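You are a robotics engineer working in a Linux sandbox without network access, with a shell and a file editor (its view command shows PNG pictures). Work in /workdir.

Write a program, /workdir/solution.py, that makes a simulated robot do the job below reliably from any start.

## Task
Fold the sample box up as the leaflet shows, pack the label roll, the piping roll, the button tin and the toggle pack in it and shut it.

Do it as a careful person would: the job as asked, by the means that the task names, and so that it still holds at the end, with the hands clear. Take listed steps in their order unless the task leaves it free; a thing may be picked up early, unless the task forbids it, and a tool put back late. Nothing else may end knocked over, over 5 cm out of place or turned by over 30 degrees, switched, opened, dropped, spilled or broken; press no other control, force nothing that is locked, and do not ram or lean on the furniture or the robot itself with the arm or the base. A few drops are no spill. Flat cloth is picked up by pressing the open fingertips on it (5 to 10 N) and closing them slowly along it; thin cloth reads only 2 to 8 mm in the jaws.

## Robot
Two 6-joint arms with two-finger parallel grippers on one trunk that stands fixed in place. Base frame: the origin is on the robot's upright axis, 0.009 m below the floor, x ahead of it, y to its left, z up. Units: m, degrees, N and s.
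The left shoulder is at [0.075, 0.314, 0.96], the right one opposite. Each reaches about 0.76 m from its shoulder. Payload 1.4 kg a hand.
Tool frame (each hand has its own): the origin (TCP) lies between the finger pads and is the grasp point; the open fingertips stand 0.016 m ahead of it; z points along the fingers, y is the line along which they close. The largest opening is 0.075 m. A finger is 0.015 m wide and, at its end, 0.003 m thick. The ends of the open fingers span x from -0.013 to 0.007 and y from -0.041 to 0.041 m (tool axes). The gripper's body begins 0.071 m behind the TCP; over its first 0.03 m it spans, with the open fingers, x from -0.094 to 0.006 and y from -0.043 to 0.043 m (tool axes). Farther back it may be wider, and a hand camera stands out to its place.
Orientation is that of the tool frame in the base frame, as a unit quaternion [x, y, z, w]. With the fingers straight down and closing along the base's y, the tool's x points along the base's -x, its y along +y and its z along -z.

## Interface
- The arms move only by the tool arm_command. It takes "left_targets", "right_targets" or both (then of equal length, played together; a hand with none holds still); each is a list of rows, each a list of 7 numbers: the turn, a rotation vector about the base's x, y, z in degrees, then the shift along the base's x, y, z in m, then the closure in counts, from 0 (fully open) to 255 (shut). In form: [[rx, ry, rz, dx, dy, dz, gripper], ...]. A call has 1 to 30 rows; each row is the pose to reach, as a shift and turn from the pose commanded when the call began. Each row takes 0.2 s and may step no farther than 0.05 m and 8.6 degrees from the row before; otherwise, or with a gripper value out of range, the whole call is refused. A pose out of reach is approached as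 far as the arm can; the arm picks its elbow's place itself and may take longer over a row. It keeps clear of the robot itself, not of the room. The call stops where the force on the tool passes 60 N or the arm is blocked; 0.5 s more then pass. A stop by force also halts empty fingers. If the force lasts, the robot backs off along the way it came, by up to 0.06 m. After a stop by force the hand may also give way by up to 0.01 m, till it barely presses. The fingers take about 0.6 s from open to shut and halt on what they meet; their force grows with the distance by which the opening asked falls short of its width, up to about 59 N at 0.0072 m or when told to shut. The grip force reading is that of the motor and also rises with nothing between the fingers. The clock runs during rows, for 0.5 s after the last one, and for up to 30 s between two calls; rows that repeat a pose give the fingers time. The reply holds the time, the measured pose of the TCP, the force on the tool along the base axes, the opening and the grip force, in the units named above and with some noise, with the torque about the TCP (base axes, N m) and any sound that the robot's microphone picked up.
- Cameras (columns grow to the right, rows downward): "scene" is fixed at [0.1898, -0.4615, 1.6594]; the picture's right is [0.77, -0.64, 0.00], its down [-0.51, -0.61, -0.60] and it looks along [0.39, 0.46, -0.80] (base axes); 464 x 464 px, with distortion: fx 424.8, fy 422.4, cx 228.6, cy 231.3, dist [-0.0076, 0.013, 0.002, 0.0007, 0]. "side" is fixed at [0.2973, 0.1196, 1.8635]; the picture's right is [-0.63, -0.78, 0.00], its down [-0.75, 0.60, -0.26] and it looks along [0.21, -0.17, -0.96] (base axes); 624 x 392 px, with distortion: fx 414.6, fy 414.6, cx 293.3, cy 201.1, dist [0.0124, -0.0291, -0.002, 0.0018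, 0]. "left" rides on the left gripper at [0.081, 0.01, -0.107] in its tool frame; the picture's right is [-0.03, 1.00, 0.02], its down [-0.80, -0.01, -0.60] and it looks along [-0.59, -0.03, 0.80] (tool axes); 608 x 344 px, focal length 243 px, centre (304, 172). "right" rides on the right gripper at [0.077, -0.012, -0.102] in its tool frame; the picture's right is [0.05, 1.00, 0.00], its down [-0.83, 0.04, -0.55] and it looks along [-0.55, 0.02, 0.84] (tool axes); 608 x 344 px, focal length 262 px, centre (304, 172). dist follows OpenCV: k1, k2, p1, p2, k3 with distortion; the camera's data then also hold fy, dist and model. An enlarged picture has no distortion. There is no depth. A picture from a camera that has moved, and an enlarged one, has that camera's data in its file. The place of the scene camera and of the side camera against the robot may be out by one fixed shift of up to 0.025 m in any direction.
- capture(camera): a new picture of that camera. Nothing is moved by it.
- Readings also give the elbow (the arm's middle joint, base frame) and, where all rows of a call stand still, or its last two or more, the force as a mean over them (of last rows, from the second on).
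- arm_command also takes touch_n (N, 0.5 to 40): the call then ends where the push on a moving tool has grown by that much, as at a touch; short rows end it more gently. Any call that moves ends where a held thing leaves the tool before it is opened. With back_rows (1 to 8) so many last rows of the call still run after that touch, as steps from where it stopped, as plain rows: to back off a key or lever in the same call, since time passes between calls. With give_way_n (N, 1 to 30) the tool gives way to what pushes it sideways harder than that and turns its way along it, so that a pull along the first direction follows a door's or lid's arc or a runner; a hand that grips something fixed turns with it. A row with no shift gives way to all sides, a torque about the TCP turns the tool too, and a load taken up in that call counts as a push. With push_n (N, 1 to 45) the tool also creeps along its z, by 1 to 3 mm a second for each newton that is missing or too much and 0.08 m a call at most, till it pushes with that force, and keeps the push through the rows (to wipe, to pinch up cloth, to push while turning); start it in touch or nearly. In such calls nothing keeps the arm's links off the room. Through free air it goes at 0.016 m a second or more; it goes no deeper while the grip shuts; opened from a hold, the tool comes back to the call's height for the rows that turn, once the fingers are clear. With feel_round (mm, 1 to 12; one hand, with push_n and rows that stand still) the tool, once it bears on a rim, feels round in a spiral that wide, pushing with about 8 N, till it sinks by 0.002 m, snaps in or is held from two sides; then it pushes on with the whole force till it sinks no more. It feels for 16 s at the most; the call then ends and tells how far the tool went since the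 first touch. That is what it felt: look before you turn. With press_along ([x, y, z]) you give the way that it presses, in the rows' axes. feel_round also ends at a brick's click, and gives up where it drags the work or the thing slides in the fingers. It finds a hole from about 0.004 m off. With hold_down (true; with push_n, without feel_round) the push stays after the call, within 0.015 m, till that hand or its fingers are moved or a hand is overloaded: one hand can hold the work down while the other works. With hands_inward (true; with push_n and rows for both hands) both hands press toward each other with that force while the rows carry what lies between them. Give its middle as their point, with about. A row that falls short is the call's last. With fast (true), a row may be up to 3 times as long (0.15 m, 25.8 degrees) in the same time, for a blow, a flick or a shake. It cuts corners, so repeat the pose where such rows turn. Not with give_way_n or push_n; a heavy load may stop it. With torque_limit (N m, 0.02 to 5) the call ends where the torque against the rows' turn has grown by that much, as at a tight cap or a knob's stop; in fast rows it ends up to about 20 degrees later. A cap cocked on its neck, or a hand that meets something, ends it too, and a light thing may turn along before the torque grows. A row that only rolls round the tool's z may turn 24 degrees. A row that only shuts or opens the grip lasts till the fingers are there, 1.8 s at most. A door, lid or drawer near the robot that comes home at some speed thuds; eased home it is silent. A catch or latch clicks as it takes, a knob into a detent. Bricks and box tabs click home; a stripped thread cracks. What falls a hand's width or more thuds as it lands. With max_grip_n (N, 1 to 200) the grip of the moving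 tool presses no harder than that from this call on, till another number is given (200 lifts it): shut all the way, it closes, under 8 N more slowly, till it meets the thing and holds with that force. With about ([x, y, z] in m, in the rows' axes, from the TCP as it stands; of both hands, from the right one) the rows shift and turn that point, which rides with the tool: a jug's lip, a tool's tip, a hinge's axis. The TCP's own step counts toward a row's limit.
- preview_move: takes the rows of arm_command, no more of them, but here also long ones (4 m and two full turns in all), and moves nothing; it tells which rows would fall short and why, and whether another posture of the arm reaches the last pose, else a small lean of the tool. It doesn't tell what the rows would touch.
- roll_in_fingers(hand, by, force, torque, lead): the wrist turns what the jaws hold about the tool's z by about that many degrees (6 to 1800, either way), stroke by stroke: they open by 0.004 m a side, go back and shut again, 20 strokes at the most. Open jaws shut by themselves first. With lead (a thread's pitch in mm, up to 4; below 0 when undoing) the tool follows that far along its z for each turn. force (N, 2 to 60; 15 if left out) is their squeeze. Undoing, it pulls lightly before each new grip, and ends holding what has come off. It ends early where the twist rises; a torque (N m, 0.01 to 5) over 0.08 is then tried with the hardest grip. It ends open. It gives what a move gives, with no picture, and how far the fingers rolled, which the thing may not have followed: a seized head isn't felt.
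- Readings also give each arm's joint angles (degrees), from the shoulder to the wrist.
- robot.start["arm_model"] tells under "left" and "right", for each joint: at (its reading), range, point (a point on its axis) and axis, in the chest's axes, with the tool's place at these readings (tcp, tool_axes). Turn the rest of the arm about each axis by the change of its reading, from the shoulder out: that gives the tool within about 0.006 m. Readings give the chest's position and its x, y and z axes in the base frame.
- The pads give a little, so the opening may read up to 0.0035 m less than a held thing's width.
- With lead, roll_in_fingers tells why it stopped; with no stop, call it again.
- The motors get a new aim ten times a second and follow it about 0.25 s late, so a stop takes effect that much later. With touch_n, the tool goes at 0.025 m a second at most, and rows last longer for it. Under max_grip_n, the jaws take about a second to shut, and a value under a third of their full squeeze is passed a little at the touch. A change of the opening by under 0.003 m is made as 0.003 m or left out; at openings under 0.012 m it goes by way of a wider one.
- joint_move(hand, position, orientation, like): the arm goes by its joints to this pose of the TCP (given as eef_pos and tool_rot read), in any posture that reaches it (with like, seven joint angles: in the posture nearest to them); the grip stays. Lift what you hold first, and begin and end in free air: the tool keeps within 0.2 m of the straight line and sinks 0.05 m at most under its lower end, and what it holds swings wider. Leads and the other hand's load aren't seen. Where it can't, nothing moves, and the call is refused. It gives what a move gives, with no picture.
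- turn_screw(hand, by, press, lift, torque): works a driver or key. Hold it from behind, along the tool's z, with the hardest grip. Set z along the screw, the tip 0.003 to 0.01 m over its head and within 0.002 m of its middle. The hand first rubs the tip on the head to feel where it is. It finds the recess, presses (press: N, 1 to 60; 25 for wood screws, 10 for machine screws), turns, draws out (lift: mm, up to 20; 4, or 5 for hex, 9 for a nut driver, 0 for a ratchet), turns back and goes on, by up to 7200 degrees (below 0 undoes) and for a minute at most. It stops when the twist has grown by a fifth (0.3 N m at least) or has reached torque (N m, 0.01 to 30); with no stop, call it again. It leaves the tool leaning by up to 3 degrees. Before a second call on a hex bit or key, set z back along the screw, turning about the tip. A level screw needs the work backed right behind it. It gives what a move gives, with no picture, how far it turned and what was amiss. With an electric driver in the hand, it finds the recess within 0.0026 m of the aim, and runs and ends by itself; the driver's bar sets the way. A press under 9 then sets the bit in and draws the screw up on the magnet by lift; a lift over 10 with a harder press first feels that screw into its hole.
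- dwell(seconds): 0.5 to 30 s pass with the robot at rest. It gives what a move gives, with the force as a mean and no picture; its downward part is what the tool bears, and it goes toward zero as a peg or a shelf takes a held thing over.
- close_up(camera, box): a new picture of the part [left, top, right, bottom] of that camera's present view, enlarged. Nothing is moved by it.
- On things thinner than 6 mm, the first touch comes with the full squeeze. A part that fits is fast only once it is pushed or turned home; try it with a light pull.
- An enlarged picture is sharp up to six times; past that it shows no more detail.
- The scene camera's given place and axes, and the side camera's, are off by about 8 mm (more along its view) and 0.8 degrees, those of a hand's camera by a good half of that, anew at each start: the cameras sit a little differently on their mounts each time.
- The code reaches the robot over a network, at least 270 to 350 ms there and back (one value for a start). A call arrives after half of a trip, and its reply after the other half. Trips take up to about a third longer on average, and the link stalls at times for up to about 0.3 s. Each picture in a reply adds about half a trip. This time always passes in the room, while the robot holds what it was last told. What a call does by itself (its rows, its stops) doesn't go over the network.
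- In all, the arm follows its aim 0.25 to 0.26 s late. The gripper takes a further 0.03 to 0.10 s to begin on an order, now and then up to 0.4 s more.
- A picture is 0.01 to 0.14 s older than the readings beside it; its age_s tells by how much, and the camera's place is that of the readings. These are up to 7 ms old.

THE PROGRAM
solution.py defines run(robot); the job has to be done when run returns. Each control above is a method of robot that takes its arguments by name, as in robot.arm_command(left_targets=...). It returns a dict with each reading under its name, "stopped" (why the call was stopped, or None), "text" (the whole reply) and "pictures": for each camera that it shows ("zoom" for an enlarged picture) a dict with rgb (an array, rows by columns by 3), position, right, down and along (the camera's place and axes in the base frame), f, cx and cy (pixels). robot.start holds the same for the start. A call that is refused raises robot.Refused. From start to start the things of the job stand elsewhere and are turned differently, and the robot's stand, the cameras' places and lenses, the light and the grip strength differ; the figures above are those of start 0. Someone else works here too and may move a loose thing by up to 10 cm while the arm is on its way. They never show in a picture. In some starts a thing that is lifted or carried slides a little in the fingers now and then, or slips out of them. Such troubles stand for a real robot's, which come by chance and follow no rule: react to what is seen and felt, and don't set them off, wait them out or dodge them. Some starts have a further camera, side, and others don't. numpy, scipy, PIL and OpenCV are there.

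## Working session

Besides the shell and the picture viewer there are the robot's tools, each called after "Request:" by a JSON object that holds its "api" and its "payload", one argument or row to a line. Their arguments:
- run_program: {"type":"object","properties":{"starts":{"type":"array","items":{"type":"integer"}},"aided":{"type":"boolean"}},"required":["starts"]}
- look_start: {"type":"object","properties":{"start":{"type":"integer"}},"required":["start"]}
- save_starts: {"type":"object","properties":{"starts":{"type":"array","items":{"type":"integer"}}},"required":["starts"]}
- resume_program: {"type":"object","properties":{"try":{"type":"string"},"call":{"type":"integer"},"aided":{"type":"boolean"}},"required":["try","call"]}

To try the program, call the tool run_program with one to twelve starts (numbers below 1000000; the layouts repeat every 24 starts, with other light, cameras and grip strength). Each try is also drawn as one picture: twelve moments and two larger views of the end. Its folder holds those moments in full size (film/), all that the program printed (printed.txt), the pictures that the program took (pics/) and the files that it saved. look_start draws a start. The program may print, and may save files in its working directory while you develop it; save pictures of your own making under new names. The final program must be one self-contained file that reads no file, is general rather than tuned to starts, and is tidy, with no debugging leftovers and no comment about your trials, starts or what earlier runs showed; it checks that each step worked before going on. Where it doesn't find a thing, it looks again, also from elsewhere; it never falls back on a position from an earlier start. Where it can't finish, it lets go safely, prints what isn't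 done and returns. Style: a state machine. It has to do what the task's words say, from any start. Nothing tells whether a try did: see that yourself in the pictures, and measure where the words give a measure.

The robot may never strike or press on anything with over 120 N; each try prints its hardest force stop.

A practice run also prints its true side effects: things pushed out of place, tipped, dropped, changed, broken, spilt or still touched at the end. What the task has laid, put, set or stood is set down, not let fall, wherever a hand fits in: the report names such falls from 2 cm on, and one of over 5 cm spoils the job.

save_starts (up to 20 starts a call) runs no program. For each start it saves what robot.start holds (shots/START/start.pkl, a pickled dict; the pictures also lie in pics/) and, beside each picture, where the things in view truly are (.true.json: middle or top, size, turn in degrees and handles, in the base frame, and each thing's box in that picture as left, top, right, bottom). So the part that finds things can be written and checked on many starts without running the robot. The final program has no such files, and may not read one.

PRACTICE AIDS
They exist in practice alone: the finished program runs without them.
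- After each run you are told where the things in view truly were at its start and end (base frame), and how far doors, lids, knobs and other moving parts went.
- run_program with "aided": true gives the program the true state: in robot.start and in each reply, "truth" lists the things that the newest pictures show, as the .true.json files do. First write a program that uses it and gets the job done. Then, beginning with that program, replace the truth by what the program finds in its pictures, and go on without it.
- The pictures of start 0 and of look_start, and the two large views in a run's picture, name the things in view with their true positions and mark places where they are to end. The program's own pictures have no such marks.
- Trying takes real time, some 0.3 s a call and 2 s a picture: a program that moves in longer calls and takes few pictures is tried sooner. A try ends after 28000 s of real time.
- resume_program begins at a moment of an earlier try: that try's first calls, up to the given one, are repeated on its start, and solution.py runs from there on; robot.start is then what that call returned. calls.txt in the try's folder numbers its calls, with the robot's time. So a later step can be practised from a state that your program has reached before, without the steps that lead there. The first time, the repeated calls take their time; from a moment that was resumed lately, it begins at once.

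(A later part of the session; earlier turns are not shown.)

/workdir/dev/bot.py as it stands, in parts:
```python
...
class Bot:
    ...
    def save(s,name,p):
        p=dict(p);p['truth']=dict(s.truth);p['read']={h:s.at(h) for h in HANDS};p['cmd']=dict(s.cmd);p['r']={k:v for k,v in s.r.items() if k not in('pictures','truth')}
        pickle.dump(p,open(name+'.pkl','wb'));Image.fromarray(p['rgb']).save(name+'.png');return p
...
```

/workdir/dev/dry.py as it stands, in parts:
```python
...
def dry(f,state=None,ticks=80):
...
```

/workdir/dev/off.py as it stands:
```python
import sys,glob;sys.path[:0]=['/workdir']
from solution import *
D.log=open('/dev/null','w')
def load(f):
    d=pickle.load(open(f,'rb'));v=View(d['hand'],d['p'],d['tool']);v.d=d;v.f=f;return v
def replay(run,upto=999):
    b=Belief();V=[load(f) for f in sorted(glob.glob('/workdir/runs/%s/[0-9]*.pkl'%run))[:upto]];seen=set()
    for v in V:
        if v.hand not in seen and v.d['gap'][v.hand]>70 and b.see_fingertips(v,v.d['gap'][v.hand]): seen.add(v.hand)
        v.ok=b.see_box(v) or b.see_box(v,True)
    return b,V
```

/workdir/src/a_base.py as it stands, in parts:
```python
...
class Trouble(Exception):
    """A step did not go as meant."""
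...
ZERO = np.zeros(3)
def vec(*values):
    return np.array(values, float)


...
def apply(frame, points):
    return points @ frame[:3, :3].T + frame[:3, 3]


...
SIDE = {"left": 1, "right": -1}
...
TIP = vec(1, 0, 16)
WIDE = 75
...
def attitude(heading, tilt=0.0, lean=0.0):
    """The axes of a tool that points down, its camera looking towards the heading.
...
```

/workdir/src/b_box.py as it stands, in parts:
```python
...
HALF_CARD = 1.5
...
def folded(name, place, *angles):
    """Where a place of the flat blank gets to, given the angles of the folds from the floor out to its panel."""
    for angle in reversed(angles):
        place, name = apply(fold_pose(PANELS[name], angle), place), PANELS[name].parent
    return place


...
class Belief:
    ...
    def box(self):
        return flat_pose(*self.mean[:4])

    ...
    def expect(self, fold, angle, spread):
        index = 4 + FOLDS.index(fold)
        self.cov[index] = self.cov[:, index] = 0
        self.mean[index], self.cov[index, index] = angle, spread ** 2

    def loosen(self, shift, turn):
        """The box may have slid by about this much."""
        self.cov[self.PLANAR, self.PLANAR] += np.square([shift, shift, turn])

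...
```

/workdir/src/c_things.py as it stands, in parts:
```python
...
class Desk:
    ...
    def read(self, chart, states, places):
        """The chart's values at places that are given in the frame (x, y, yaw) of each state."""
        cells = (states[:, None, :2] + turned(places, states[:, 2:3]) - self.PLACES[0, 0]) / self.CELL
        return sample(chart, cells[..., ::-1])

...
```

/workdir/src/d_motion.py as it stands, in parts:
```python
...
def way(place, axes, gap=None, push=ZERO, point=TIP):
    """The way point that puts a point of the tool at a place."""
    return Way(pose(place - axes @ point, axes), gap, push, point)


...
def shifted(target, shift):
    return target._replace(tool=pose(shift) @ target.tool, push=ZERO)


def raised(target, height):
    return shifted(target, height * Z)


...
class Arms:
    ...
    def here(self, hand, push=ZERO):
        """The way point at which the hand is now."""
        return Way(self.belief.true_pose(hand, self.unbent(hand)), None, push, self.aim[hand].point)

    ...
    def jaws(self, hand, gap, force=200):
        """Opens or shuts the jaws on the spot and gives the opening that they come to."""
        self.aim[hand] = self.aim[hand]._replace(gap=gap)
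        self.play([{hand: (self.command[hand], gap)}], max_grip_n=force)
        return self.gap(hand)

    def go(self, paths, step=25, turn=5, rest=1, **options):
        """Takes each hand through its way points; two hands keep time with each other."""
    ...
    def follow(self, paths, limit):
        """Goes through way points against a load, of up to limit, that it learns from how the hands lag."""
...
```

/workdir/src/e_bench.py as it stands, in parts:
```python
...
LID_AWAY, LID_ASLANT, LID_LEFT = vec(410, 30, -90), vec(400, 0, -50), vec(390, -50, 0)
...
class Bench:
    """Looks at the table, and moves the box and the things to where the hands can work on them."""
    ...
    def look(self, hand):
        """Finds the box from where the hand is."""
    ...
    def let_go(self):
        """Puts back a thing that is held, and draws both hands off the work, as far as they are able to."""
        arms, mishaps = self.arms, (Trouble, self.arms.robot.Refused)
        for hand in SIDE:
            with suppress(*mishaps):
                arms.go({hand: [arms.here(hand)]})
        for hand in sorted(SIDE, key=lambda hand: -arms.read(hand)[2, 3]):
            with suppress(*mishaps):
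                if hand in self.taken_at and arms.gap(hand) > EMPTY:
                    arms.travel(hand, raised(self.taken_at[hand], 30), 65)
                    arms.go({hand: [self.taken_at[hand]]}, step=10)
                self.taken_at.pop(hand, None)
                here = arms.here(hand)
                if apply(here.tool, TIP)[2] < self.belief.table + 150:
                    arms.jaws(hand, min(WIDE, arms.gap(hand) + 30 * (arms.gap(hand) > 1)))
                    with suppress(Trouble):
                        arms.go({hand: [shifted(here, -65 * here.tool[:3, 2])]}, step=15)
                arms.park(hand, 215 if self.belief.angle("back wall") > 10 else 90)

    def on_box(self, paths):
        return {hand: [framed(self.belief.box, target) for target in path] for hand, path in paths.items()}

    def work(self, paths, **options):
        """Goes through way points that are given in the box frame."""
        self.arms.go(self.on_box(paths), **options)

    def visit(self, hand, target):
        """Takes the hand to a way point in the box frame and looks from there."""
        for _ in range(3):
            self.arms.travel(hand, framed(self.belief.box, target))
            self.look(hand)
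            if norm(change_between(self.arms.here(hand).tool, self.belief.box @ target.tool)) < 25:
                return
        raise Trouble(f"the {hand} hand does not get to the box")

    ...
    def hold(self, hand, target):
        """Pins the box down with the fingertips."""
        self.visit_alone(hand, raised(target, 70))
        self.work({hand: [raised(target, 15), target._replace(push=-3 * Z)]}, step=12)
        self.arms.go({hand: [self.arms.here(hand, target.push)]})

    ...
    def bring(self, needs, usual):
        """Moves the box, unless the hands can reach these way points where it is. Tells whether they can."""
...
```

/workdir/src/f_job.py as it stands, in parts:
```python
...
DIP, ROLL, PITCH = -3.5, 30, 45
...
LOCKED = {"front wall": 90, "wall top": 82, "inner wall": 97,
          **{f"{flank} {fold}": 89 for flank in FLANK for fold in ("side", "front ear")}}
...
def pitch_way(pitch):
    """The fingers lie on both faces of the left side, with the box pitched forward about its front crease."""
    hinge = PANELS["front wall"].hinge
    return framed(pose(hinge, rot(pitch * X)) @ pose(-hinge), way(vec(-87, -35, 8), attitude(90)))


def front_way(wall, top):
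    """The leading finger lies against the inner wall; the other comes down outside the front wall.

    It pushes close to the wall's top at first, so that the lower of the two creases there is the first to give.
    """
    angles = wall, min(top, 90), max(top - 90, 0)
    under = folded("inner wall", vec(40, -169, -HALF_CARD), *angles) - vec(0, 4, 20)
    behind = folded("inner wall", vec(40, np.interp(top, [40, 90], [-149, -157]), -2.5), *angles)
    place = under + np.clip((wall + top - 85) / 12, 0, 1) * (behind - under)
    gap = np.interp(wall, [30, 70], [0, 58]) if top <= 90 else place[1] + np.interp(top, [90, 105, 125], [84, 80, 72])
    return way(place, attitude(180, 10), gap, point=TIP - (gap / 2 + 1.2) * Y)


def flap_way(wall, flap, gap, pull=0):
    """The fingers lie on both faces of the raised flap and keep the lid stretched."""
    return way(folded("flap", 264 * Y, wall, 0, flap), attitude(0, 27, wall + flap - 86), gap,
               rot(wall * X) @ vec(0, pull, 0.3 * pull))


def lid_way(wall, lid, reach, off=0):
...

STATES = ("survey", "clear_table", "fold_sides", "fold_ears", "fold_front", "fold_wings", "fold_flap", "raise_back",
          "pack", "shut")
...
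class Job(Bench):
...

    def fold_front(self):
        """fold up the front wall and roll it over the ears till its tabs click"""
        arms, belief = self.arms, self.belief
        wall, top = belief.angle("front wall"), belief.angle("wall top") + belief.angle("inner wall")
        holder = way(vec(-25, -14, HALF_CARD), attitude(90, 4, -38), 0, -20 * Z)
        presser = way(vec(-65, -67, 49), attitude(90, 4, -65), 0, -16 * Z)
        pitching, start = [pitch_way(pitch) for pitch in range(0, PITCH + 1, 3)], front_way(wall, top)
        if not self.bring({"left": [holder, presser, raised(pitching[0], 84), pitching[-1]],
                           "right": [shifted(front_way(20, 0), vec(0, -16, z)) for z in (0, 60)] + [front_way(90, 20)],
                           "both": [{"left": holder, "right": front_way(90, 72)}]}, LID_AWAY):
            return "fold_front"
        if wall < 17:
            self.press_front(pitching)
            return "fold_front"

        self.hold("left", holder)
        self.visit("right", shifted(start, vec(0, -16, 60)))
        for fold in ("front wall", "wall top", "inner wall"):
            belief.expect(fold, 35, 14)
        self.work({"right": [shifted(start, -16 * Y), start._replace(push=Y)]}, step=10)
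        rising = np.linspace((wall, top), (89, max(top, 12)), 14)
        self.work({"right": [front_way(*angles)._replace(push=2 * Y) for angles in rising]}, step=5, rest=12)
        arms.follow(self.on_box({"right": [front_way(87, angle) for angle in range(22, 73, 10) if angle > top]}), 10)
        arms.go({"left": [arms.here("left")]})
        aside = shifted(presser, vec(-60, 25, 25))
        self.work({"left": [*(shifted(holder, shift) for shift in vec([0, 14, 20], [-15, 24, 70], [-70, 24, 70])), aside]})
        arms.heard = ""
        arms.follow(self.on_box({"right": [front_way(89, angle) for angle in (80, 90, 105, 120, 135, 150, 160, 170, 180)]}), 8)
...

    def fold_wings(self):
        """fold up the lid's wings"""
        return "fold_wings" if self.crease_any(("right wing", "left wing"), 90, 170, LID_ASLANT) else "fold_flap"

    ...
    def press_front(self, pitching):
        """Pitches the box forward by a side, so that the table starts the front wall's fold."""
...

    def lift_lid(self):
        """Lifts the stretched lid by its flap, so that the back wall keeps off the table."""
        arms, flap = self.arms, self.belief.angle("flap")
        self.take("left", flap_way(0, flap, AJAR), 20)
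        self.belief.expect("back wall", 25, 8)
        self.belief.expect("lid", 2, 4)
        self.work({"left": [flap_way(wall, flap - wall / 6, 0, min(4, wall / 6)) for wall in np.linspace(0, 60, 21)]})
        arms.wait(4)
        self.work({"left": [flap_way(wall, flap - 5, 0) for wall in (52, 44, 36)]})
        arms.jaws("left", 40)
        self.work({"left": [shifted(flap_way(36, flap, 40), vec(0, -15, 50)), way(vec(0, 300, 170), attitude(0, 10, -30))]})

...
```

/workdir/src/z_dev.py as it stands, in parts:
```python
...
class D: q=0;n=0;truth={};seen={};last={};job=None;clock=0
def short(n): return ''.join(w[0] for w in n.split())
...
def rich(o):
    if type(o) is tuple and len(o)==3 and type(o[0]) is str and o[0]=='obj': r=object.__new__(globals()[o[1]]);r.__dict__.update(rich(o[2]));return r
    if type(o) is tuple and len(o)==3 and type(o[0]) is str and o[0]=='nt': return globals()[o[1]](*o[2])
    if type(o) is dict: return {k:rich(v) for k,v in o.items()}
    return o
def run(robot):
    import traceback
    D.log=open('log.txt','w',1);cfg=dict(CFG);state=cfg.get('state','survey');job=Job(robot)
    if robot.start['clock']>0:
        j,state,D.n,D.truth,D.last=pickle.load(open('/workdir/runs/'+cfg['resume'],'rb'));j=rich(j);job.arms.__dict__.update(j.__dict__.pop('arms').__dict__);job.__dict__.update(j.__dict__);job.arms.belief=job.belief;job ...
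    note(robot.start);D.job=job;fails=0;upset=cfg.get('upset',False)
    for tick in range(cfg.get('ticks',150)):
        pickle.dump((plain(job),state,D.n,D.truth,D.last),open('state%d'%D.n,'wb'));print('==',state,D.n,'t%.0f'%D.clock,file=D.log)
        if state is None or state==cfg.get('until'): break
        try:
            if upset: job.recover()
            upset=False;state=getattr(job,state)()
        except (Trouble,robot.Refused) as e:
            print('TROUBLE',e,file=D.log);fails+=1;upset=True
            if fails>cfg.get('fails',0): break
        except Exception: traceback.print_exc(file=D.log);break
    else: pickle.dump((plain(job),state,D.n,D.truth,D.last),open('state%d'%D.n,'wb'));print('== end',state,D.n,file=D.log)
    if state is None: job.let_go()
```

```bash
cd /workdir && ./rg 089 2 193 245 | sed 's/fold_front/ff/'; ./rg 089 0 238 272 | sed 's/fold_front/ff/'
```

```text
193 SEE l q0.90 m[1 3 0] e[-13 9 1 1]
193 BRING True [413. 42. 261.] l[38,22,30,18] r[7,7,36] all 7 crowd 0
195 SEE l q0.97 m[0 0 0] e[-13 9 1 1]
197 take:4 l[-87 -35 8] g2/58 | ls=90
198 press_front:6 l[-88 -58 30] g2/58 F[0 0 -5] | fw=44 box[400 39 791 -100 44]
200 press_front:8 l[-86 -34 9] g2/58 | fw=22 box[426 31 742 -100 1]
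201 release:1 l[-88 -37 8] g40/0 | ls=83
203 SEE l q0.97 m[-2 0 0] e[-13 9 1 1]
203 BRING True [413. 40. 261.] l[38,22,30,18] r[7,7,37] all 7 crowd 0
205 SEE l q0.86 m[0 0 0] e[-12 9 1 1]
206 hold:3 l[-26 -19 4] g0/45 F[0 0 -3]
207 hold:4 l[-27 -16 2] g0/44 F[0 0 -20]
209 SEE r q0.91 m[0 0 0] e[-12 9 1 1]
210 ff:19 r[43 -169 19] g0/41 F[0 1 0]
211 ff:21 r[40 -69 80] g57/0 F[0 2 0] | fw=88 iw=6 rfe=89 wt=7
212 ff:21 r[40 -69 80] g57/0 F[0 2 0]
213 ff:22 r[39 -67 80] g57/0 F[0 2 -1] | fw=90 lfe=90
214 ff:22 r[39 -64 80] g57/0 F[0 2 -2] | lfe=91 rfe=92 wt=9
215 ff:22 r[39 -58 78] g56/0 F[-1 2 -3] | fw=92 iw=11 lfe=104 rfe=105 rs=82 wt=14
216 ff:22 r[38 -48 73] g57/0 F[-1 3 -5] | iw=12 wt=33
217 ff:22 r[38 -48 73] g56/0 F[-1 2 -6]
218 ff:22 r[38 -47 73] g56/0 F[-1 3 -7] | iw=11
219 ff:23 l[-26 -17 6] g0/44 | wt=36
220 ff:25 l[-128 -43 71] g0/44 | iw=15 wt=60
221 ff:27 r[38 -40 60] g56/0 F[-1 2 -7]
222 ff:27 r[38 -40 58] g56/0 F[-1 2 -7] | iw=21
223 ff:27 r[38 -39 54] g45/0 F[-1 3 -8] | iw=27 ls=85 rs=85 wt=63
224 ff:27 r[38 -39 51] g37/0 F[-1 3 -8] | iw=30 rfe=103 wt=65
225 ff:27 r[38 -40 48] g31/0 F[-1 2 -8] | iw=36 lfe=102 ls=87 rs=87
226 ff:27 r[35 -47 23] g24/2 F[-1 2 -8] | fw=91 iw=54 lfe=92 ls=90 rfe=92 rs=90 wt=98
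227 ff:27 r[35 -49 23] g21/12 F[-1 2 -8] | iw=60 lfe=90 rfe=90 wt=96
228 ff:27 r[35 -52 23] g18/32 F[0 2 -8] | iw=76 ls=89 rs=89 wt=86
229 ff:27 r[35 -55 23] g15/57 F[0 1 -8] | iw=88 wt=79
230 ff:28 r[36 -56 25] g12/31 F[0 0 -3] | iw=100 wt=73 box[429 32 742 -100 0]
232 ff:30 l[-66 -66 50] g0/44 F[0 0 -16] | iw=103 box[430 30 742 -99 1]
233 ff:33 r[38 -55 25] g11/25 F[0 0 -3] | wt=71
234 ff:33 r[38 -55 25] g11/24 F[0 0 -3]
235 ff:33 r[38 -55 25] g11/24 F[0 0 -3]
236 ff:33 r[37 -56 25] g11/23 F[0 0 -3]
237 ff:33 r[37 -55 25] g14/0 F[0 0 -3]
238 ff:33 r[37 -56 25] g11/21 F[0 0 -3] | iw=104
239 ff:33 r[36 -56 25] g14/0 F[0 0 -3]
240 ff:33 r[37 -57 25] g11/22 F[0 0 -3]
241 ff:33 r[36 -56 25] g14/0 F[0 0 -3]
242 ff:33 r[36 -57 25] g11/27 F[0 0 -3]
243 ff:34 r[35 -26 26] g75/0 F[0 0 -3]

238 visit:3 r[40 -184 71] g0/45 | ls=78
239 SEE r q0.86 m[-2 0 0] e[2 13 2 2] ls+5
240 ff:19 r[39 -170 12] g0/45 F[0 1 0]
241 ff:21 r[39 -64 82] g58/0 F[0 2 0] | fw=85 iw=7 lbe=88 lfe=88 wt=8 box[431 20 750 -74 0]
242 ff:21 r[39 -64 82] g58/0 F[0 2 0]
243 ff:22 r[39 -62 81] g58/0 F[0 2 -1] | fw=88 rfe=89
244 ff:22 r[38 -60 76] g58/0 F[0 1 -2] | fw=90 iw=5 lfe=90 wt=6
245 ff:22 r[38 -58 75] g58/0 F[0 1 -2] | lfe=93 rfe=93
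246 ff:22 r[39 -52 75] g58/0 F[0 2 -3] | fw=94 iw=7 lfe=108 rfe=106 wt=9
247 ff:22 r[38 -46 73] g58/0 F[0 2 -4] | iw=11 lfe=118 rfe=113 wt=15
248 ff:22 r[37 -40 69] g58/0 F[1 2 -6] | wt=30
249 ff:23 l[-24 -7 4] g0/45 | lfe=114 box[433 21 750 -73 0]
250 ff:25 l[-128 -42 68] g0/45 | wt=46
251 ff:27 r[37 -31 61] g58/0 F[1 1 -6] | wt=53
252 ff:27 r[38 -29 59] g58/0 F[1 1 -6] | lfe=116 rfe=116 wt=58
253 ff:27 r[37 -27 58] g46/0 F[1 1 -8] | ls=79 rs=79 wt=60 box[437 22 750 -73 0]
254 ff:27 r[37 -28 57] g37/0 F[1 1 -8] | lfe=118 rfe=118 wt=63
255 ff:27 r[37 -29 56] g30/0 F[0 1 -8] | ls=82 rs=82 wt=66
256 ff:27 r[35 -30 54] g24/0 F[0 1 -8] | lfe=120 rfe=120 rs=83 wt=69
257 ff:27 r[35 -31 54] g19/0 F[0 1 -8] | ls=84 wt=71
258 ff:27 r[34 -32 53] g16/7 F[0 0 -8] | iw=6 wt=75
259 ff:27 r[34 -35 52] g10/6 F[0 0 -8] | iw=4 rs=84 wt=78 box[435 23 750 -73 0]
260 ff:28 r[35 -31 56] g9/0 F[0 0 -3] | fw=92 lfe=106 rfe=110 rs=83 wt=71
262 ff:30 l[-66 -67 46] g0/45 F[0 0 -16] | box[438 23 750 -73 0]
263 ff:33 r[36 -28 57] g13/0 F[0 0 -3]
264 ff:33 r[36 -31 57] g0/30 F[0 0 -3] | lfe=104 rfe=109
265 ff:33 r[36 -27 58] g13/0 F[0 0 -3] | wt=70
266 ff:33 r[36 -30 58] g0/33 F[0 0 -3]
267 ff:33 r[36 -26 58] g13/0 F[0 0 -3]
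268 ff:33 r[35 -30 58] g0/0 F[0 0 -3] | iw=2 lfe=102 rfe=106
269 ff:33 r[36 -26 58] g13/0 F[0 0 -3] | box[441 25 750 -72 0]
270 ff:33 r[35 -32 57] g0/35 F[0 0 -3]
271 ff:33 r[36 -27 58] g13/0 F[0 0 -3]
272 ff:33 r[35 -34 56] g0/34 F[0 0 -3]
```

```bash
cd /workdir; grep "^== fold_front" runs/089_start3/log.txt | awk '{print $3}' | tr '\n' ' '; M=200 ./rg 089 3 216 300 | sed 's/fold_front/ff/' | grep -E "\| [a-z]|SEE" | sed 's/F\[0 0 -3\]//'; M=200 ./rg 089 2 245 285 | sed 's/fold_front/ff/' | grep -E "\| [a-z]|SEE|MISS"
```

```text
201 211 253 217 SEE r q0.97 m[0 0 0] e[-5 -3 2 0]
219 ff:21 r[41 -68 80] g58/0 F[0 2 0] | fw=90 iw=6 lfe=90 ls=80 rfe=90 wt=7
222 ff:22 r[40 -62 79] g58/0 F[-1 2 -2] | fw=92 iw=8 lfe=97 rfe=100 wt=10
223 ff:22 r[40 -57 77] g58/0 F[-1 2 -3] | iw=11 lfe=106 rfe=110 wt=14
224 ff:22 r[39 -49 73] g58/0 F[-1 2 -4] | fw=93 rfe=112 wt=29
225 ff:22 r[39 -47 71] g58/0 F[-1 2 -5] | wt=34
227 ff:23 l[-28 -12 5] g0/40 | lfe=103 rfe=108 wt=43
228 ff:25 l[-127 -44 72] g0/40 | lfe=105 wt=58
229 ff:27 r[39 -40 59] g58/0 F[-1 2 -6] | iw=14 ls=82 wt=60
230 ff:27 r[39 -39 57] g58/0 F[-1 3 -7] | iw=17
231 ff:27 r[38 -38 54] g46/0 F[-1 3 -7] | iw=22 lfe=107 ls=84 rs=84 wt=63
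232 ff:27 r[38 -39 52] g37/0 F[-1 3 -7] | iw=26
233 ff:27 r[38 -40 51] g30/0 F[-1 3 -7] | fw=91 iw=28
234 ff:27 r[36 -42 50] g27/13 F[-1 2 -8] | ls=86 rs=86
235 ff:27 r[35 -45 50] g22/11 F[-1 2 -8] | iw=25 wt=68
236 ff:27 r[33 -48 50] g16/8 F[-1 1 -8] | iw=20 wt=71 box[427 41 735 -95 0]
237 ff:27 r[32 -52 50] g11/12 F[-1 1 -8] | iw=16 wt=74
238 ff:28 r[35 -51 55] g8/0  | lfe=95 rfe=94 wt=67
240 ff:30 l[-66 -67 52] g0/40 F[0 0 -16] | iw=14 wt=68
251 ff:34 r[35 -20 56] g74/0  | rs=87 wt=72 box[429 41 735 -95 0]
252 ff:35 l[-127 -40 74] g0/40 | iw=18 wt=69
253 ff:36 | fw=53 iw=12 lfe=87 ls=82 rfe=87 rs=84 wt=41 box[477 43 735 -90 0]
263 SEE l q0.99 m[-10 -42 0] e[-5 -3 3 -1]6 iw+21
266 SEE r q1.00 m[-1 -1 0] e[-4 -3 3 -1]9 iw+25
269 SEE l q0.83 m[-1 1 0] e[-5 -4 3 -1]9 iw+23
270 hold:3 l[-25 -17 4] g0/40  | ls=80
273 SEE r q0.99 m[0 -1 0] e[-6 -4 3 -1] iw+10
274 ff:19 r[40 -88 71] g33/0 F[0 1 0] | fw=59
275 ff:21 r[40 -48 69] g57/0 F[0 2 0] | fw=88 lfe=93 rfe=91 wt=45
278 ff:23 l[-29 -12 5] g0/40 | fw=87 iw=15 wt=50 box[481 45 735 -87 0]
279 ff:25 l[-127 -44 71] g0/40 | box[487 47 735 -87 0]
280 ff:27 r[36 -31 64] g57/0 F[0 2 -1] | iw=20 box[489 48 735 -87 0]
281 ff:27 r[36 -28 60] g57/0 F[0 1 -2] | fw=90 iw=23 lfe=96 rfe=94 wt=52
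282 ff:27 r[35 -25 53] g45/0 F[0 1 -4] | fw=91 iw=32 lfe=98 ls=84 rfe=99 wt=57
283 ff:27 r[34 -29 35] g37/0 F[0 1 -6] | iw=44 lfe=93 ls=89 rfe=93 rs=89 wt=86
284 ff:27 r[34 -36 31] g31/0 F[0 0 -5] | fw=90 iw=42 lfe=91 rfe=91 wt=97
285 ff:27 r[33 -39 31] g25/2 F[1 0 -6] | iw=45 ls=90 box[486 48 735 -87 0]
286 ff:27 r[33 -46 28] g18/4 F[1 -1 -7] | iw=60 lfe=90 rfe=90
287 ff:27 r[33 -46 28] g17/22 F[1 -1 -8] | iw=61
288 ff:27 r[33 -47 28] g16/53 F[1 -1 -8] | iw=66 wt=94
289 ff:28 r[32 -44 34] g15/53  | bw=2 iw=77 wt=86 box[490 48 737 -88 2]
290 ff:29 l[-80 -69 64] g0/40 | iw=78
291 ff:30 l[-66 -66 49] g0/40 F[0 0 -16] | iw=82 wt=84 box[493 46 738 -87 2]
296 ff:33 r[35 -41 33] g14/12  | iw=83
299 ff:33 r[35 -41 33] g14/25  | wt=82
255 SEE l q0.84 m[-3 -3 0] e[-12 8 1 1] fw-2470 rs-5 ls-6
258 MISS r q0.62 m[0 0 0] e[-12 8 1 1] fw-2470 rs-5 ls-6
258 MISS r search q0.64 m[0 0 0] e[-12 8 1 1] fw-2470 rs-5 ls-6
261 SEE l q0.72 m[-1 0 0] e[-12 8 1 1] fw-240 rs-5 ls-6
263 hold:4 l[-28 -14 3] g0/44 F[0 0 -20] | iw=103
264 visit:3 | fw=53 iw=61 lfe=88 ls=88 rfe=87 rs=84 wt=52
265 SEE r q0.83 m[0 5 0] e[-15 8 2 1] fw+1215 ls-5
266 ff:19 r[42 -57 53] g25/0 F[0 1 0] | fw=66 iw=59 lfe=103 ls=84 rfe=102
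267 ff:21 r[41 -35 50] g46/0 F[0 2 0] | fw=82 iw=56 lfe=118 ls=87 rfe=88 wt=50
268 ff:23 l[-25 -12 6] g0/44 | fw=84 lfe=121 ls=89
269 ff:25 l[-127 -43 71] g0/45 | fw=85 lfe=123 ls=91 box[432 31 741 -99 0]
270 ff:27 r[36 -29 57] g58/0 F[0 2 -1] | fw=70 lfe=86 ls=84 rfe=86 box[434 31 741 -99 0]
271 ff:27 r[38 -28 55] g58/0 F[0 1 -1] | iw=58
272 ff:27 r[37 -32 54] g46/1 F[0 0 -2] | iw=60 box[430 32 741 -100 0]
273 ff:27 r[37 -40 53] g37/1 F[-1 1 -5] | iw=58 ls=85 rs=85 wt=53
274 ff:27 r[36 -46 51] g31/2 F[-1 1 -8] | iw=51 ls=87 rs=87 wt=62
275 ff:27 r[36 -53 50] g25/3 F[-1 2 -8] | fw=68 iw=42 lfe=88 ls=90 rfe=88 rs=90 wt=74
276 ff:27 r[36 -55 50] g20/6 F[-1 2 -8] | iw=39 wt=77
277 ff:27 r[35 -60 50] g16/4 F[-1 2 -8] | iw=34 wt=80
278 ff:27 r[35 -64 50] g10/8 F[-1 2 -8] | fw=69
279 ff:28 r[34 -67 53] g9/1 F[0 0 -3] | fw=66 iw=51 wt=66
281 ff:30 l[-67 -70 48] g0/44 F[0 0 -16] | fw=65 iw=52 box[431 32 744 -99 3]
284 ff:33 r[35 -67 53] g13/0 F[0 0 -3] | box[431 32 746 -99 4]
```

```bash
cd /workdir && python3 - <<'E'
p='src/f_job.py';s=open(p).read()
a=s.index("def front_way(");b=s.index("def flap_way(")
s=s[:a]+'''def front_way(wall, top):
    """The leading finger lies against the inner wall; the other comes down outside the front wall.

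    It pushes close to the wall's top at first, so that the lower of the two creases there is the first to give.
    """
    angles = wall, min(top, 85), max(top - 85, 0)
    under = folded("inner wall", vec(40, -169, -HALF_CARD), *angles) - vec(0, 4, 20)
    behind = folded("inner wall", vec(40, np.interp(top, [40, 90], [-149, -155]), -2.5), *angles)
    place = under + np.clip((wall + top - 85) / 12, 0, 1) * (behind - under)
    gap = np.interp(wall, [30, 70], [0, 58])
    return way(place, attitude(180, 10), gap, point=TIP - (gap / 2 + 1.2) * Y)


def pinch_way(gap, height, press=0):
    """One finger lies on the outside of the front wall, the other this far inward of it."""
    return way(vec(40, gap - 74, height), attitude(180, 10), gap, -press * Z, TIP - gap / 2 * Y)


'''+s[b:]
a=s.index("    def fold_front(self):");b=s.index("    def fold_wings(")
s=s[:a]+'''    def fold_front(self):
        """fold up the front wall and roll it over the ears till its tabs click"""
        holder = way(vec(-40, 14, HALF_CARD), attitude(90, 3, -28), 0, -20 * Z)
        presser = way(vec(-65, -67, 49), attitude(90, 4, -65), 0, -16 * Z)
        pitching = [pitch_way(pitch) for pitch in range(0, PITCH + 1, 3)]
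        needs = {"left": [holder, presser, raised(pitching[0], 84), pitching[-1]],
                 "right": [shifted(front_way(20, 0), vec(0, -16, z)) for z in (0, 60)] + [front_way(90, 20)],
                 "both": [{"left": holder, "right": target} for target in (front_way(90, 72), pinch_way(34, 6))]}
        if not self.bring(needs, LID_AWAY):
            return "fold_front"
        if self.belief.angle("front wall") < 17:
            self.press_front(pitching)
            return "fold_front"
        self.hold("left", holder)
        self.roll_front()
        self.work({"left": [shifted(holder, shift) for shift in vec([0, 0, 10], [-15, 0, 70], [-60, 0, 70])]})
        self.lock_front(presser)
        return "fold_wings"

'''+s[b:]
a=s.index("    def lift_lid(self):")
s=s[:a]+'''    def roll_front(self):
        """Raises the front wall, tips the inner wall in over the ears and pinches the two walls together."""
        arms, belief = self.arms, self.belief
        wall, top = belief.angle("front wall"), belief.angle("wall top") + belief.angle("inner wall")
        start = front_way(wall, top)
        self.visit("right", shifted(start, vec(0, -16, 60)))
        for fold in ("front wall", "wall top", "inner wall"):
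            belief.expect(fold, 45, 14)
        self.work({"right": [shifted(start, -16 * Y), start._replace(push=Y)]}, step=10)
        rising = np.linspace((wall, top), (89, max(top, 12)), 14)
        self.work({"right": [front_way(*angles)._replace(push=2 * Y) for angles in rising]}, step=5, rest=12)
        for _ in range(4):
            tops = [angle for angle in (25, 40, 55, 70, 85, 100) if angle > top] + [112] * 4
            arms.follow(self.on_box({"right": [front_way(88, angle) for angle in tops]}), 11)
            if self.tip_height("right") < 42:
                break
            top = 40  # with the load off them, ears that were pushed inward spring back
            self.work({"right": [front_way(87, 70), front_way(86, 30)]}, step=6, rest=6)
        else:
            raise Trouble("the inner wall does not go down")
        self.work({"right": [pinch_way(40, 30, 6), pinch_way(32, 22, 8)]}, step=6)
        arms.follow(self.on_box({"right": [pinch_way(*step) for step in ((29, 14), (27, 7), (26, 7))]}), 16)
        self.work({"right": [pinch_way(gap, 7, 3) for gap in (24, 20, 16, 12, 9)]})
        arms.jaws("right", 0)

    def lock_front(self, presser):
        """Presses on the wall's top and eases the pinch, so that the tabs drop into their slots."""
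        arms, belief, aside = self.arms, self.belief, shifted(presser, vec(-60, 25, 25))
        self.work({"left": [aside, shifted(presser, vec(-15, 0, 15))]})
        self.work({"left": [raised(presser, 8), presser._replace(push=-2 * Z), presser]}, step=6, rest=4)
        for gap in (13, 0) * 5:
            if "click" not in arms.heard:
                arms.jaws("right", gap)
        arms.jaws("right", WIDE)
        self.work({"left": [raised(presser, 0), raised(presser, 15), aside]})
        arms.go({"right": [raised(arms.here("right"), 90)]})
        belief.loosen(5, 3)
        if "click" not in arms.heard:
            raise Trouble("the front wall's tabs did not click")
        for fold, angle in LOCKED.items():
            belief.expect(fold, angle, 1)
        self.look("right")

'''+s[a:]
s=s.replace('''        self.hold("left", holder)
        self.roll_front()''','''        self.hold("left", holder)
        self.arms.heard = ""
        self.roll_front()''')
open(p,'w').write(s)
p='src/e_bench.py';s=open(p).read()
s=s.replace('''    def visit(self, hand, target):''','''    def tip_height(self, hand):
        return apply(inv(self.belief.box) @ self.arms.here(hand).tool, TIP)[2]

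    def visit(self, hand, target):''')
s=s.replace('''                if apply(here.tool, TIP)[2] < self.belief.table + 150:''','''                if self.tip_height(hand) < 150:''')
open(p,'w').write(s)
E
./build "resume='089_start0/state233',until='fold_wings'"; for s in 0/state233 2/state203 3/state211; do python3 - <<E
import sys;sys.path[:0]=['/workdir/dev']
import dry;from dry import *
D.log=open('/tmp/dry.log','w',1);dry('089_start$s',None,2)
E
grep BRING /tmp/dry.log | head -1; done
```

```text
089_start0/state233 old_wings[347 112 -84] fold_wings t77
0 BRING True [426.  29. -75.] l[38,8,31,11] r[11,18,39] all 8 crowd 0
089_start2/state203 old_front[422  21 -78] fold_wings t71
6 BRING False [422.  21. 282.] l[38,9,32,10] r[9,16,42] all 9 crowd 0
089_start3/state211 old_front[422  21 -78] fold_wings t71
6 BRING False [422.  21. 282.] l[38,9,33,10] r[9,16,43] all 9 crowd 0
```

```bash
cd /workdir && python3 - <<'E'
p='src/z_dev.py';s=open(p).read()
s=s.replace("j,state,D.n,D.truth,D.last=pickle.load(open('/workdir/runs/'+cfg['resume'],'rb'));j=rich(j)","j,state,D.n,D.truth,D.last=min((pickle.load(open('/workdir/runs/'+f,'rb')) for f in cfg['resume'].split()),key=lambda s:abs(rich(s[0]).arms.reply['clock']-robot.start['clock'])+1000*sum(norm(vec(*rich(s[0]).arms.reply[h+'_eef_pos'])-robot.start[h+'_eef_pos']) for h in SIDE if h+'_eef_pos' in robot.start));j=rich(j)")
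open(p,'w').write(s)
E
./build "resume='089_start0/state233 089_start2/state203 089_start3/state211',until='fold_wings'"
```

```text
(no output)
```

Request:
{"api": "resume_program", "payload": {
  "try": "089_start0",
  "call": 233,
  "aided": true
}}

```text
start 0: the program ran to its end; ended at 829 s after 47 calls; force stops 1, the hardest at 60 N; side effects: trim box is still touched; trim box inner is still touched; trim box left side is still touched; trim box left back ear is still touched; picture: runs/090_start0/film.png
truly, at the start (base frame, m): sample box middle [0.462, 0.105, 0.75], turned -63.0 degrees; label roll middle [0.498, -0.111, 0.759]; sample box inside top [0.464, 0.106, 0.752], turned -63.0 degrees; piping roll middle [0.482, -0.208, 0.759]; button tin middle [0.45, 0.304, 0.759], turned 62.0 degrees; toggle pack middle [0.584, 0.346, 0.76], turned -33.0 degrees; sample box left side middle [0.413, 0.203, 0.75], turned to 0.0 degrees (shut 90.0, open 0.0); sample box left front ear middle [0.326, 0.159, 0.75], turned to -0.0 degrees (shut 90.0, open 0.0); sample box left back ear middle [0.497, 0.246, 0.75], turned to 0.0 degrees (shut 90.0, open 0.0)
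truly, at the end (base frame, m): sample box middle [0.431, 0.019, 0.75], turned -75.0 degrees; label roll middle [0.503, -0.408, 0.758]; sample box inside top [0.433, 0.019, 0.752], turned -75.0 degrees; piping roll middle [0.477, -0.31, 0.759]; button tin middle [0.421, 0.35, 0.759], turned 69.0 degrees; toggle pack middle [0.519, 0.37, 0.76], turned 10.0 degrees; sample box left side middle [0.407, 0.105, 0.774], turned to 82.7 degrees (shut 90.0, open 0.0); sample box inner wall middle [0.355, -0.002, 0.814], turned to 41.9 degrees (shut 90.0, open 0.0); sample box wall top middle [0.34, -0.006, 0.794], turned to 32.2 degrees (shut 90.0, open 0.0); sample box left back ear middle [0.483, 0.099, 0.777], turned to 83.7 degrees (shut 90.0, open 0.0); sample box right front ear middle [0.381, -0.06, 0.779], turned to 87.4 degrees (shut 90.0, open 0.0); sample box left front ear middle [0.348, 0.059, 0.777], turned to 86.5 degrees (shut 90.0, open 0.0); sample box front wall middle [0.351, -0.003, 0.771], turned to 59.8 degrees (shut 90.0, open 0.0); sample box back wall middle [0.523, 0.044, 0.75], turned to 0.0 degrees (shut 90.0, open 0.0); sample box right back ear middle [0.516, -0.025, 0.778], turned to 87.0 degrees (shut 90.0, open 0.0); sample box right side middle [0.455, -0.069, 0.773], turned to 79.4 degrees (shut 90.0, open 0.0)
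truly, parts that move: sample box left side turns from 90 (shut) to 0 (open) degrees: 0 at the start, 0 to 140.6 on the way, 82.7 at the end; sample box left front ear turns from 90 (shut) to 0 (open) degrees: -0 at the start, -12.7 to 146.9 on the way, 86.5 at the end; sample box left back ear turns from 90 (shut) to 0 (open) degrees: 0 at the start, -12.7 to 151.8 on the way, 83.7 at the end; sample box front wall turns from 90 (shut) to 0 (open) degrees: -0 at the start, -0 to 93.1 on the way, 59.8 at the end; sample box left lid wing turns from 90 (shut) to 0 (open) degrees: 0 at the start, 0 to 0 on the way, 0 at the end; sample box wall top turns from 90 (shut) to 0 (open) degrees: -0 at the start, -0.1 to 59.6 on the way, 32.2 at the end; sample box inner wall turns from 90 (shut) to 0 (open) degrees: -0 at the start, -0 to 78.4 on the way, 41.9 at the end; sample box back wall turns from 90 (shut) to 0 (open) degrees: -0 at the start, -0.8 to 0.2 on the way, 0 at the end
```

```bash
cd /workdir; ./rg 090 0 233 300
```

```text
233 BRING True [426. 29. -75.] l[38,8,31,11] r[11,18,39] all 8 crowd 0
235 SEE l q0.99 m[0 -1 0] e[4 9 1 1]
236 hold:3 l[-41 10 2] g0/46 F[0 0 -3] | box[424 17 750 -76 0]
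237 hold:4 l[-42 10 3] g0/45 F[0 0 -20]
238 visit:3 r[40 -183 72] g0/45 | ls=82
239 SEE r q0.87 m[-2 0 1] e[3 13 1 2]
240 roll_front:8 r[39 -170 13] g0/45 F[0 1 0]
241 roll_front:10 r[40 -64 82] g58/0 F[0 2 0] | fw=86 iw=7 lbe=85 lfe=89 wt=8 box[431 18 750 -75 0]
242 roll_front:10 r[40 -64 82] g58/0 F[0 2 0]
243 roll_front:13 r[39 -59 80] g58/0 F[0 2 -1] | fw=90 lfe=90 rfe=91
244 roll_front:13 r[38 -55 79] g58/0 F[0 1 -2] | lfe=98 rfe=95 wt=9
245 roll_front:13 r[38 -45 76] g58/0 F[0 2 -3] | fw=93 iw=13 lfe=113 rfe=104 wt=19
246 roll_front:13 r[37 -33 65] g58/0 F[0 2 -5] | rfe=106 wt=49
247 roll_front:13 r[37 -31 59] g58/0 F[0 1 -5] | lfe=108 rfe=108 rs=82 wt=60
248 roll_front:13 r[38 -31 58] g58/0 F[0 0 -6] | iw=16
249 roll_front:13 r[38 -31 57] g58/0 F[0 1 -9] | iw=32 wt=51
250 roll_front:13 r[37 -30 56] g58/0 F[0 1 -11] | iw=40 wt=48
251 roll_front:13 r[37 -30 55] g58/0 F[0 1 -11]
252 roll_front:13 r[37 -31 55] g58/0 F[0 1 -11] | iw=42
253 roll_front:17 r[39 -64 75] g58/0 | fw=70 iw=23 lfe=86 rfe=88 rs=79 wt=34
254 roll_front:13 r[41 -52 70] g58/0 | fw=76 iw=25 wt=40
255 roll_front:13 r[40 -43 65] g58/0 F[0 0 -1] | fw=81 iw=29 wt=46
256 roll_front:13 r[39 -35 59] g58/0 F[0 0 -1] | fw=87 iw=33 lfe=92 rfe=96 wt=48
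257 roll_front:13 r[39 -33 53] g58/0 F[0 0 -3] | iw=41 lfe=94 rfe=98 rs=82 wt=50
258 roll_front:13 r[38 -32 51] g58/0 F[0 0 -4] | fw=90 iw=50 lfe=95 wt=46
259 roll_front:13 r[39 -32 48] g58/0 F[0 1 -7] | iw=66 wt=40
260 roll_front:13 r[38 -33 47] g58/0 F[0 0 -9] | iw=72 rs=84 wt=38
261 roll_front:13 r[39 -33 46] g58/0 F[0 0 -10] | iw=78 lfe=94 rfe=95
262 roll_front:17 r[39 -64 76] g58/0 | fw=60 iw=42 lfe=86 rfe=88 rs=79 wt=32
263 roll_front:13 r[41 -53 68] g58/0 | fw=63 iw=49 wt=37
264 roll_front:13 r[40 -46 63] g58/0 | fw=68 iw=53 wt=40
265 roll_front:13 r[40 -37 57] g58/0 F[0 1 -1] | fw=75 iw=56 rfe=94 wt=42
266 roll_front:13 r[39 -33 51] g58/0 F[0 1 -2] | fw=80 iw=60 lfe=89 rfe=98 rs=83 wt=44
267 roll_front:13 r[39 -30 50] g58/1 F[0 1 -3] | fw=83 iw=64 lfe=93 rfe=102 wt=41
268 roll_front:13 r[38 -30 50] g58/0 F[0 0 -5] | fw=85 iw=66 wt=39
269 roll_front:13 r[40 -28 49] g58/1 F[0 0 -7] | iw=68 lfe=95 rfe=105 rs=85 wt=37
270 roll_front:13 r[38 -29 49] g58/1 F[0 0 -9] | fw=87 iw=72 wt=34
271 roll_front:17 r[40 -64 76] g58/0 | fw=60 iw=42 lfe=86 rfe=88 rs=79 wt=32
272 roll_front:13 r[41 -54 69] g58/0 | fw=63 iw=49 wt=37
273 roll_front:13 r[41 -44 63] g58/0 F[0 0 -1] | fw=68 iw=54 wt=40
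274 roll_front:13 r[40 -36 57] g58/0 F[0 0 -1] | fw=75 iw=56 rfe=94 wt=42
275 roll_front:13 r[38 -34 51] g58/0 F[0 0 -2] | fw=79 iw=61 lfe=88 rfe=97 rs=83 wt=44
276 roll_front:13 r[40 -30 50] g58/0 F[0 0 -3] | fw=83 iw=64 lfe=93 rfe=102 wt=41
277 roll_front:13 r[38 -29 49] g58/1 F[0 0 -5] | fw=86 iw=69 lfe=95 rfe=104 rs=85 wt=37
278 roll_front:13 r[38 -29 49] g58/1 F[0 0 -7]
279 roll_front:13 r[38 -29 49] g58/0 F[0 0 -8] | fw=87 iw=74 wt=33
280 roll_front:17 r[40 -63 77] g58/0 | fw=60 iw=42 lfe=86 rfe=87 rs=79
```

```bash
cd /workdir; ls runs/090_start0/film; sed -n '14,30p' runs/090_start0/calls.txt | cut -c1-100; tail -3 runs/090_start0/calls.txt | cut -c1-100; sed -n '/^def balls_of/,/^def levers/p' src/a_base.py; grep -n "HAND_\|BALLS" src/a_base.py | head; sed -n '/^PANELS/,/^FOLDS/p' src/b_box.py | head -50
```

```text
00_0s.png
01_27s.png
02_58s.png
03_110s.png
04_143s.png
05_185s.png
06_251s.png
07_325s.png
08_406s.png
09_508s.png
10_674s.png
11_829s.png
14 39.2 s capture
15 43.3 s arm_command
16 43.6 s capture
17 46.9 s arm_command
18 47.3 s capture
19 51.8 s arm_command
20 52.1 s capture
21 57.8 s arm_command
22 58.1 s capture
23 65.2 s arm_command
24 65.6 s capture
25 70.1 s arm_command
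26 70.4 s capture
27 101.9 s arm_command
28 102.2 s capture
29 105.1 s arm_command
30 109.8 s arm_command
278 823.9 s arm_command
279 825.1 s arm_command
280 828.8 s arm_command
def balls_of(hand, tool):
    """The middles of the balls that cover the wrist's motor, the forearm's end, the gripper and its camera."""
    wrist, radial, link, hinge = wrist_of(hand, tool)
    arm = [25 * hinge, -27 * hinge, -79 * hinge, -55 * link, -WRIST * link - 70 * radial]
    gripper = [tool[..., :3, :3] @ point for point in vec([-30, 0, 86], [25, 0, 86], [135, 0, 56])]
    return SHOULDER[hand] + wrist[..., None, :] + np.stack(arm + gripper, -2)


def space_between(left, right):
    """How far the arms stay apart with their tools at these poses."""
    offsets = balls_of("left", left)[..., None, :] - balls_of("right", right)[..., None, :, :]
    return (norm(offsets, axis=-1) - BALL_RADII - BALL_RADII[:, None]).min((-2, -1))


def levers(hand, joints, point):
112:HAND_CORNERS = vec(*[(x, side * y, z) for x, y, z in [(0, 41, 16), (-95, 45, -55), (100, 22, -110), (-45, 54, -170)]
PANELS = lay_out_panels()
FOLDS = list(PANELS)[1:]
```

View /workdir/runs/090_start0/film.png

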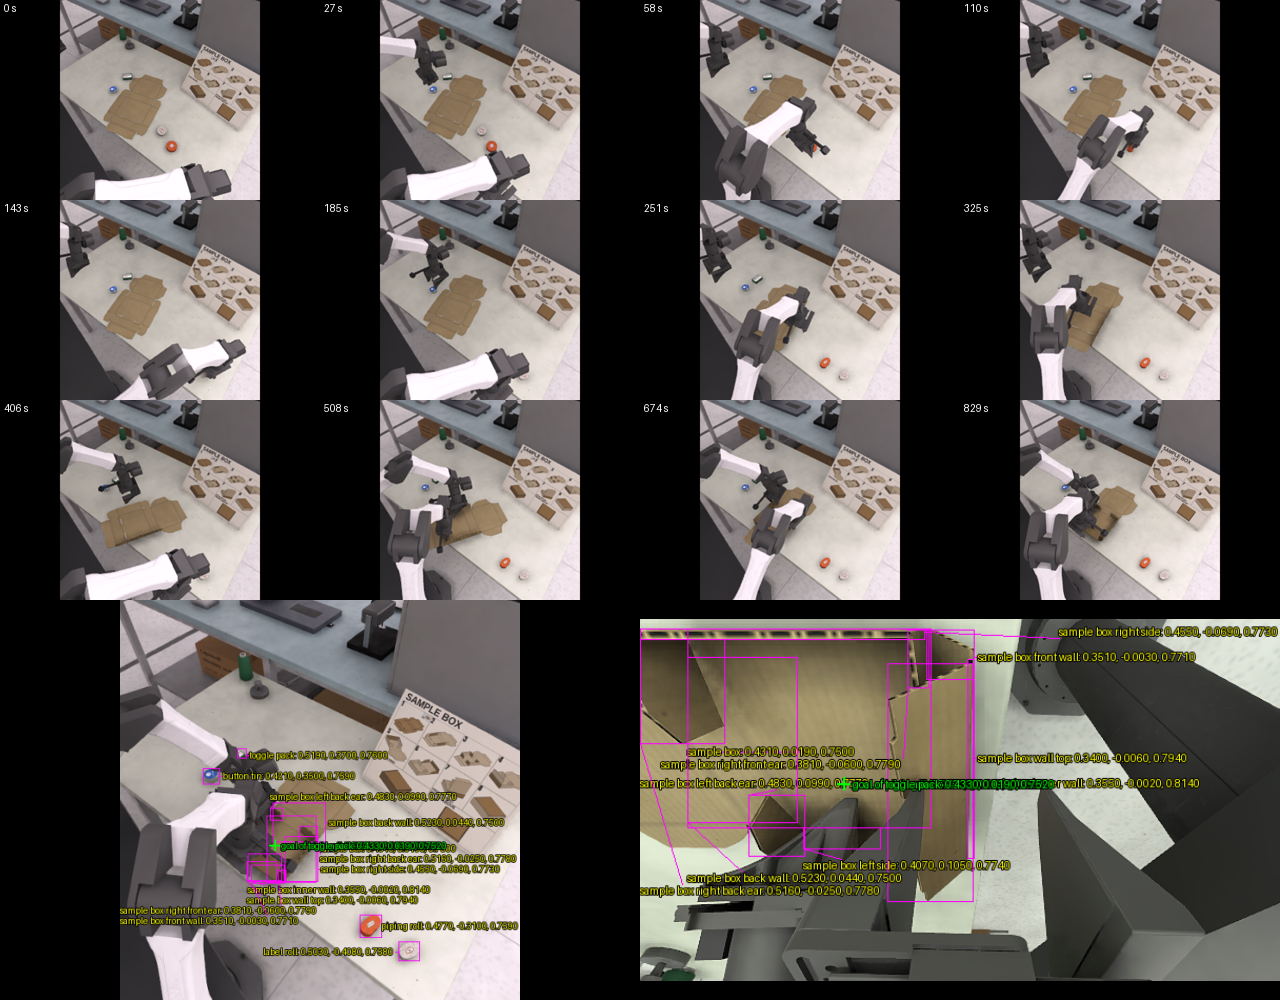

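```bash
cd /workdir; cat >> src/z_dev.py <<'E'
def snap(job,name,centre=ZERO):
    r=job.arms.robot;ims=[]
    for cam in('scene','side'):
        try: p=r.capture(camera=cam)['pictures'][cam]
        except Exception: continue
        d=apply(job.belief.box,centre)/1000-p['position'];u,v=[p['f']*(d@p[k])/(d@p['along'])+p[c] for k,c in(('right','cx'),('down','cy'))]
        ims.append(cv2.resize(r.close_up(camera=cam,box=[int(u-55),int(v-55),int(u+55),int(v+55)])['pictures']['zoom']['rgb'],(608,608)));D.n+=2
    top=np.hstack((ims*2)[:2]);D.n+=2
    Image.fromarray(np.vstack([top,np.hstack([r.capture(camera=h)['pictures'][h]['rgb'] for h in SIDE])])).save(name+'.png')
E
cat > src/z_exp.py <<'E'
def th(self,hand):
    snap(self,'stall',vec(0,-30,80));print({short(n):t['now'] for n,t in D.truth.items() if 'now' in t},file=D.log)
    for h in SIDE: print(h,inv(self.belief.box)@self.arms.here(h).tool,self.belief.box[:3,:3].T@self.arms.reply[h+'_contact_force'],file=D.log)
    raise KeyError
Bench.tip_height=th
E
./build "resume='089_start0/state233 089_start2/state203 089_start3/state211',until='fold_wings'"; sed -n '/^def lay_out_panels/,/^PANELS/p' src/b_box.py
```

```text
def lay_out_panels():
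    """The panels of the flat blank, each after the one that it hangs on."""
    middle = {
        "floor": (None, 0, 1, [(86.45, -71.7), (86.45, 71.7)]),
        "front wall": ("floor", -71.7, -1, [(88.3, -118.6), (88.3, -76), (86.5, -71.7)]),
        "wall top": ("front wall", -118.6, -1, [(84, -125.2), (84, -118.6)]),
        "inner wall": ("wall top", -125.2, -1,
                       [(30.5, -169), (31.5, -171.5), (64, -171.5), (65, -169), (81.2, -169), (84, -125.2)]),
        "back wall": ("floor", 71.7, 1, [(86.6, 71.7), (86.6, 118.3)]),
        "lid": ("back wall", 118.3, 1, [(83, 118.3), (83, 251.5)]),
        "flap": ("lid", 251.5, 1, [(77, 251.5), (65.5, 289.7)]),
    }
    paired = {
        "side": ("floor", (86.45, 0), X, [(86.45, -68.3), (133.9, -68.3), (133.9, 68.3), (86.45, 68.3)]),
        "front ear": ("side", (110, -68.3), -Y,
                      [(90, -68.3), (90, -126.7), (122, -126.7), (132, -107.4), (132, -68.3)]),
        "back ear": ("side", (110, 68.3), Y, [(90, 68.3), (132, 68.3), (132, 102.5), (122, 121.5), (90, 121.5)]),
        "wing": ("lid", (81.7, 192), X,
                 [(81.7, 124.6), (91, 127.5), (99, 133), (107, 143), (121, 167), (121, 229), (81.7, 243.5)]),
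    }
    panels = {}

    def add(name, parent, hinge, outward, outline):
        outline = np.c_[outline, np.zeros(len(outline))]
        panels[name] = Panel(parent, hinge, outward, ((outline - hinge) @ outward).max(), outline)

    for name, (parent, y, sense, half) in middle.items():
        add(name, parent, y * Y, sense * Y, np.r_[half, vec(*half[::-1]) * [-1, 1]])
    for (side, sense), (name, (parent, hinge, outward, outline)) in product(FLANK.items(), paired.items()):
        add(f"{side} {name}", parent if parent in middle else f"{side} {parent}", vec(*hinge, 0) * [sense, 1, 1],
            outward * [sense, 1, 1], vec(*outline[::sense]) * [sense, 1])
    return panels


def sample_edges():
    """Points along both rims of every panel's edges: panel number, place, direction and face."""
    rows = []
    for number, panel in enumerate(PANELS.values()):
        for start, end in zip(panel.outline, np.roll(panel.outline, -1, 0)):
            count = int(norm(end - start) / 5)
            for index, face in product(range(count), (1, -1)):
                place = start + (end - start) * (index + 0.5) / count + face * HALF_CARD * Z
                rows.append((number, place, unit(end - start), face * Z))
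    return [np.array(column) for column in zip(*rows)]


FLANK = {"right": 1, "left": -1}
PANELS = lay_out_panels()
```

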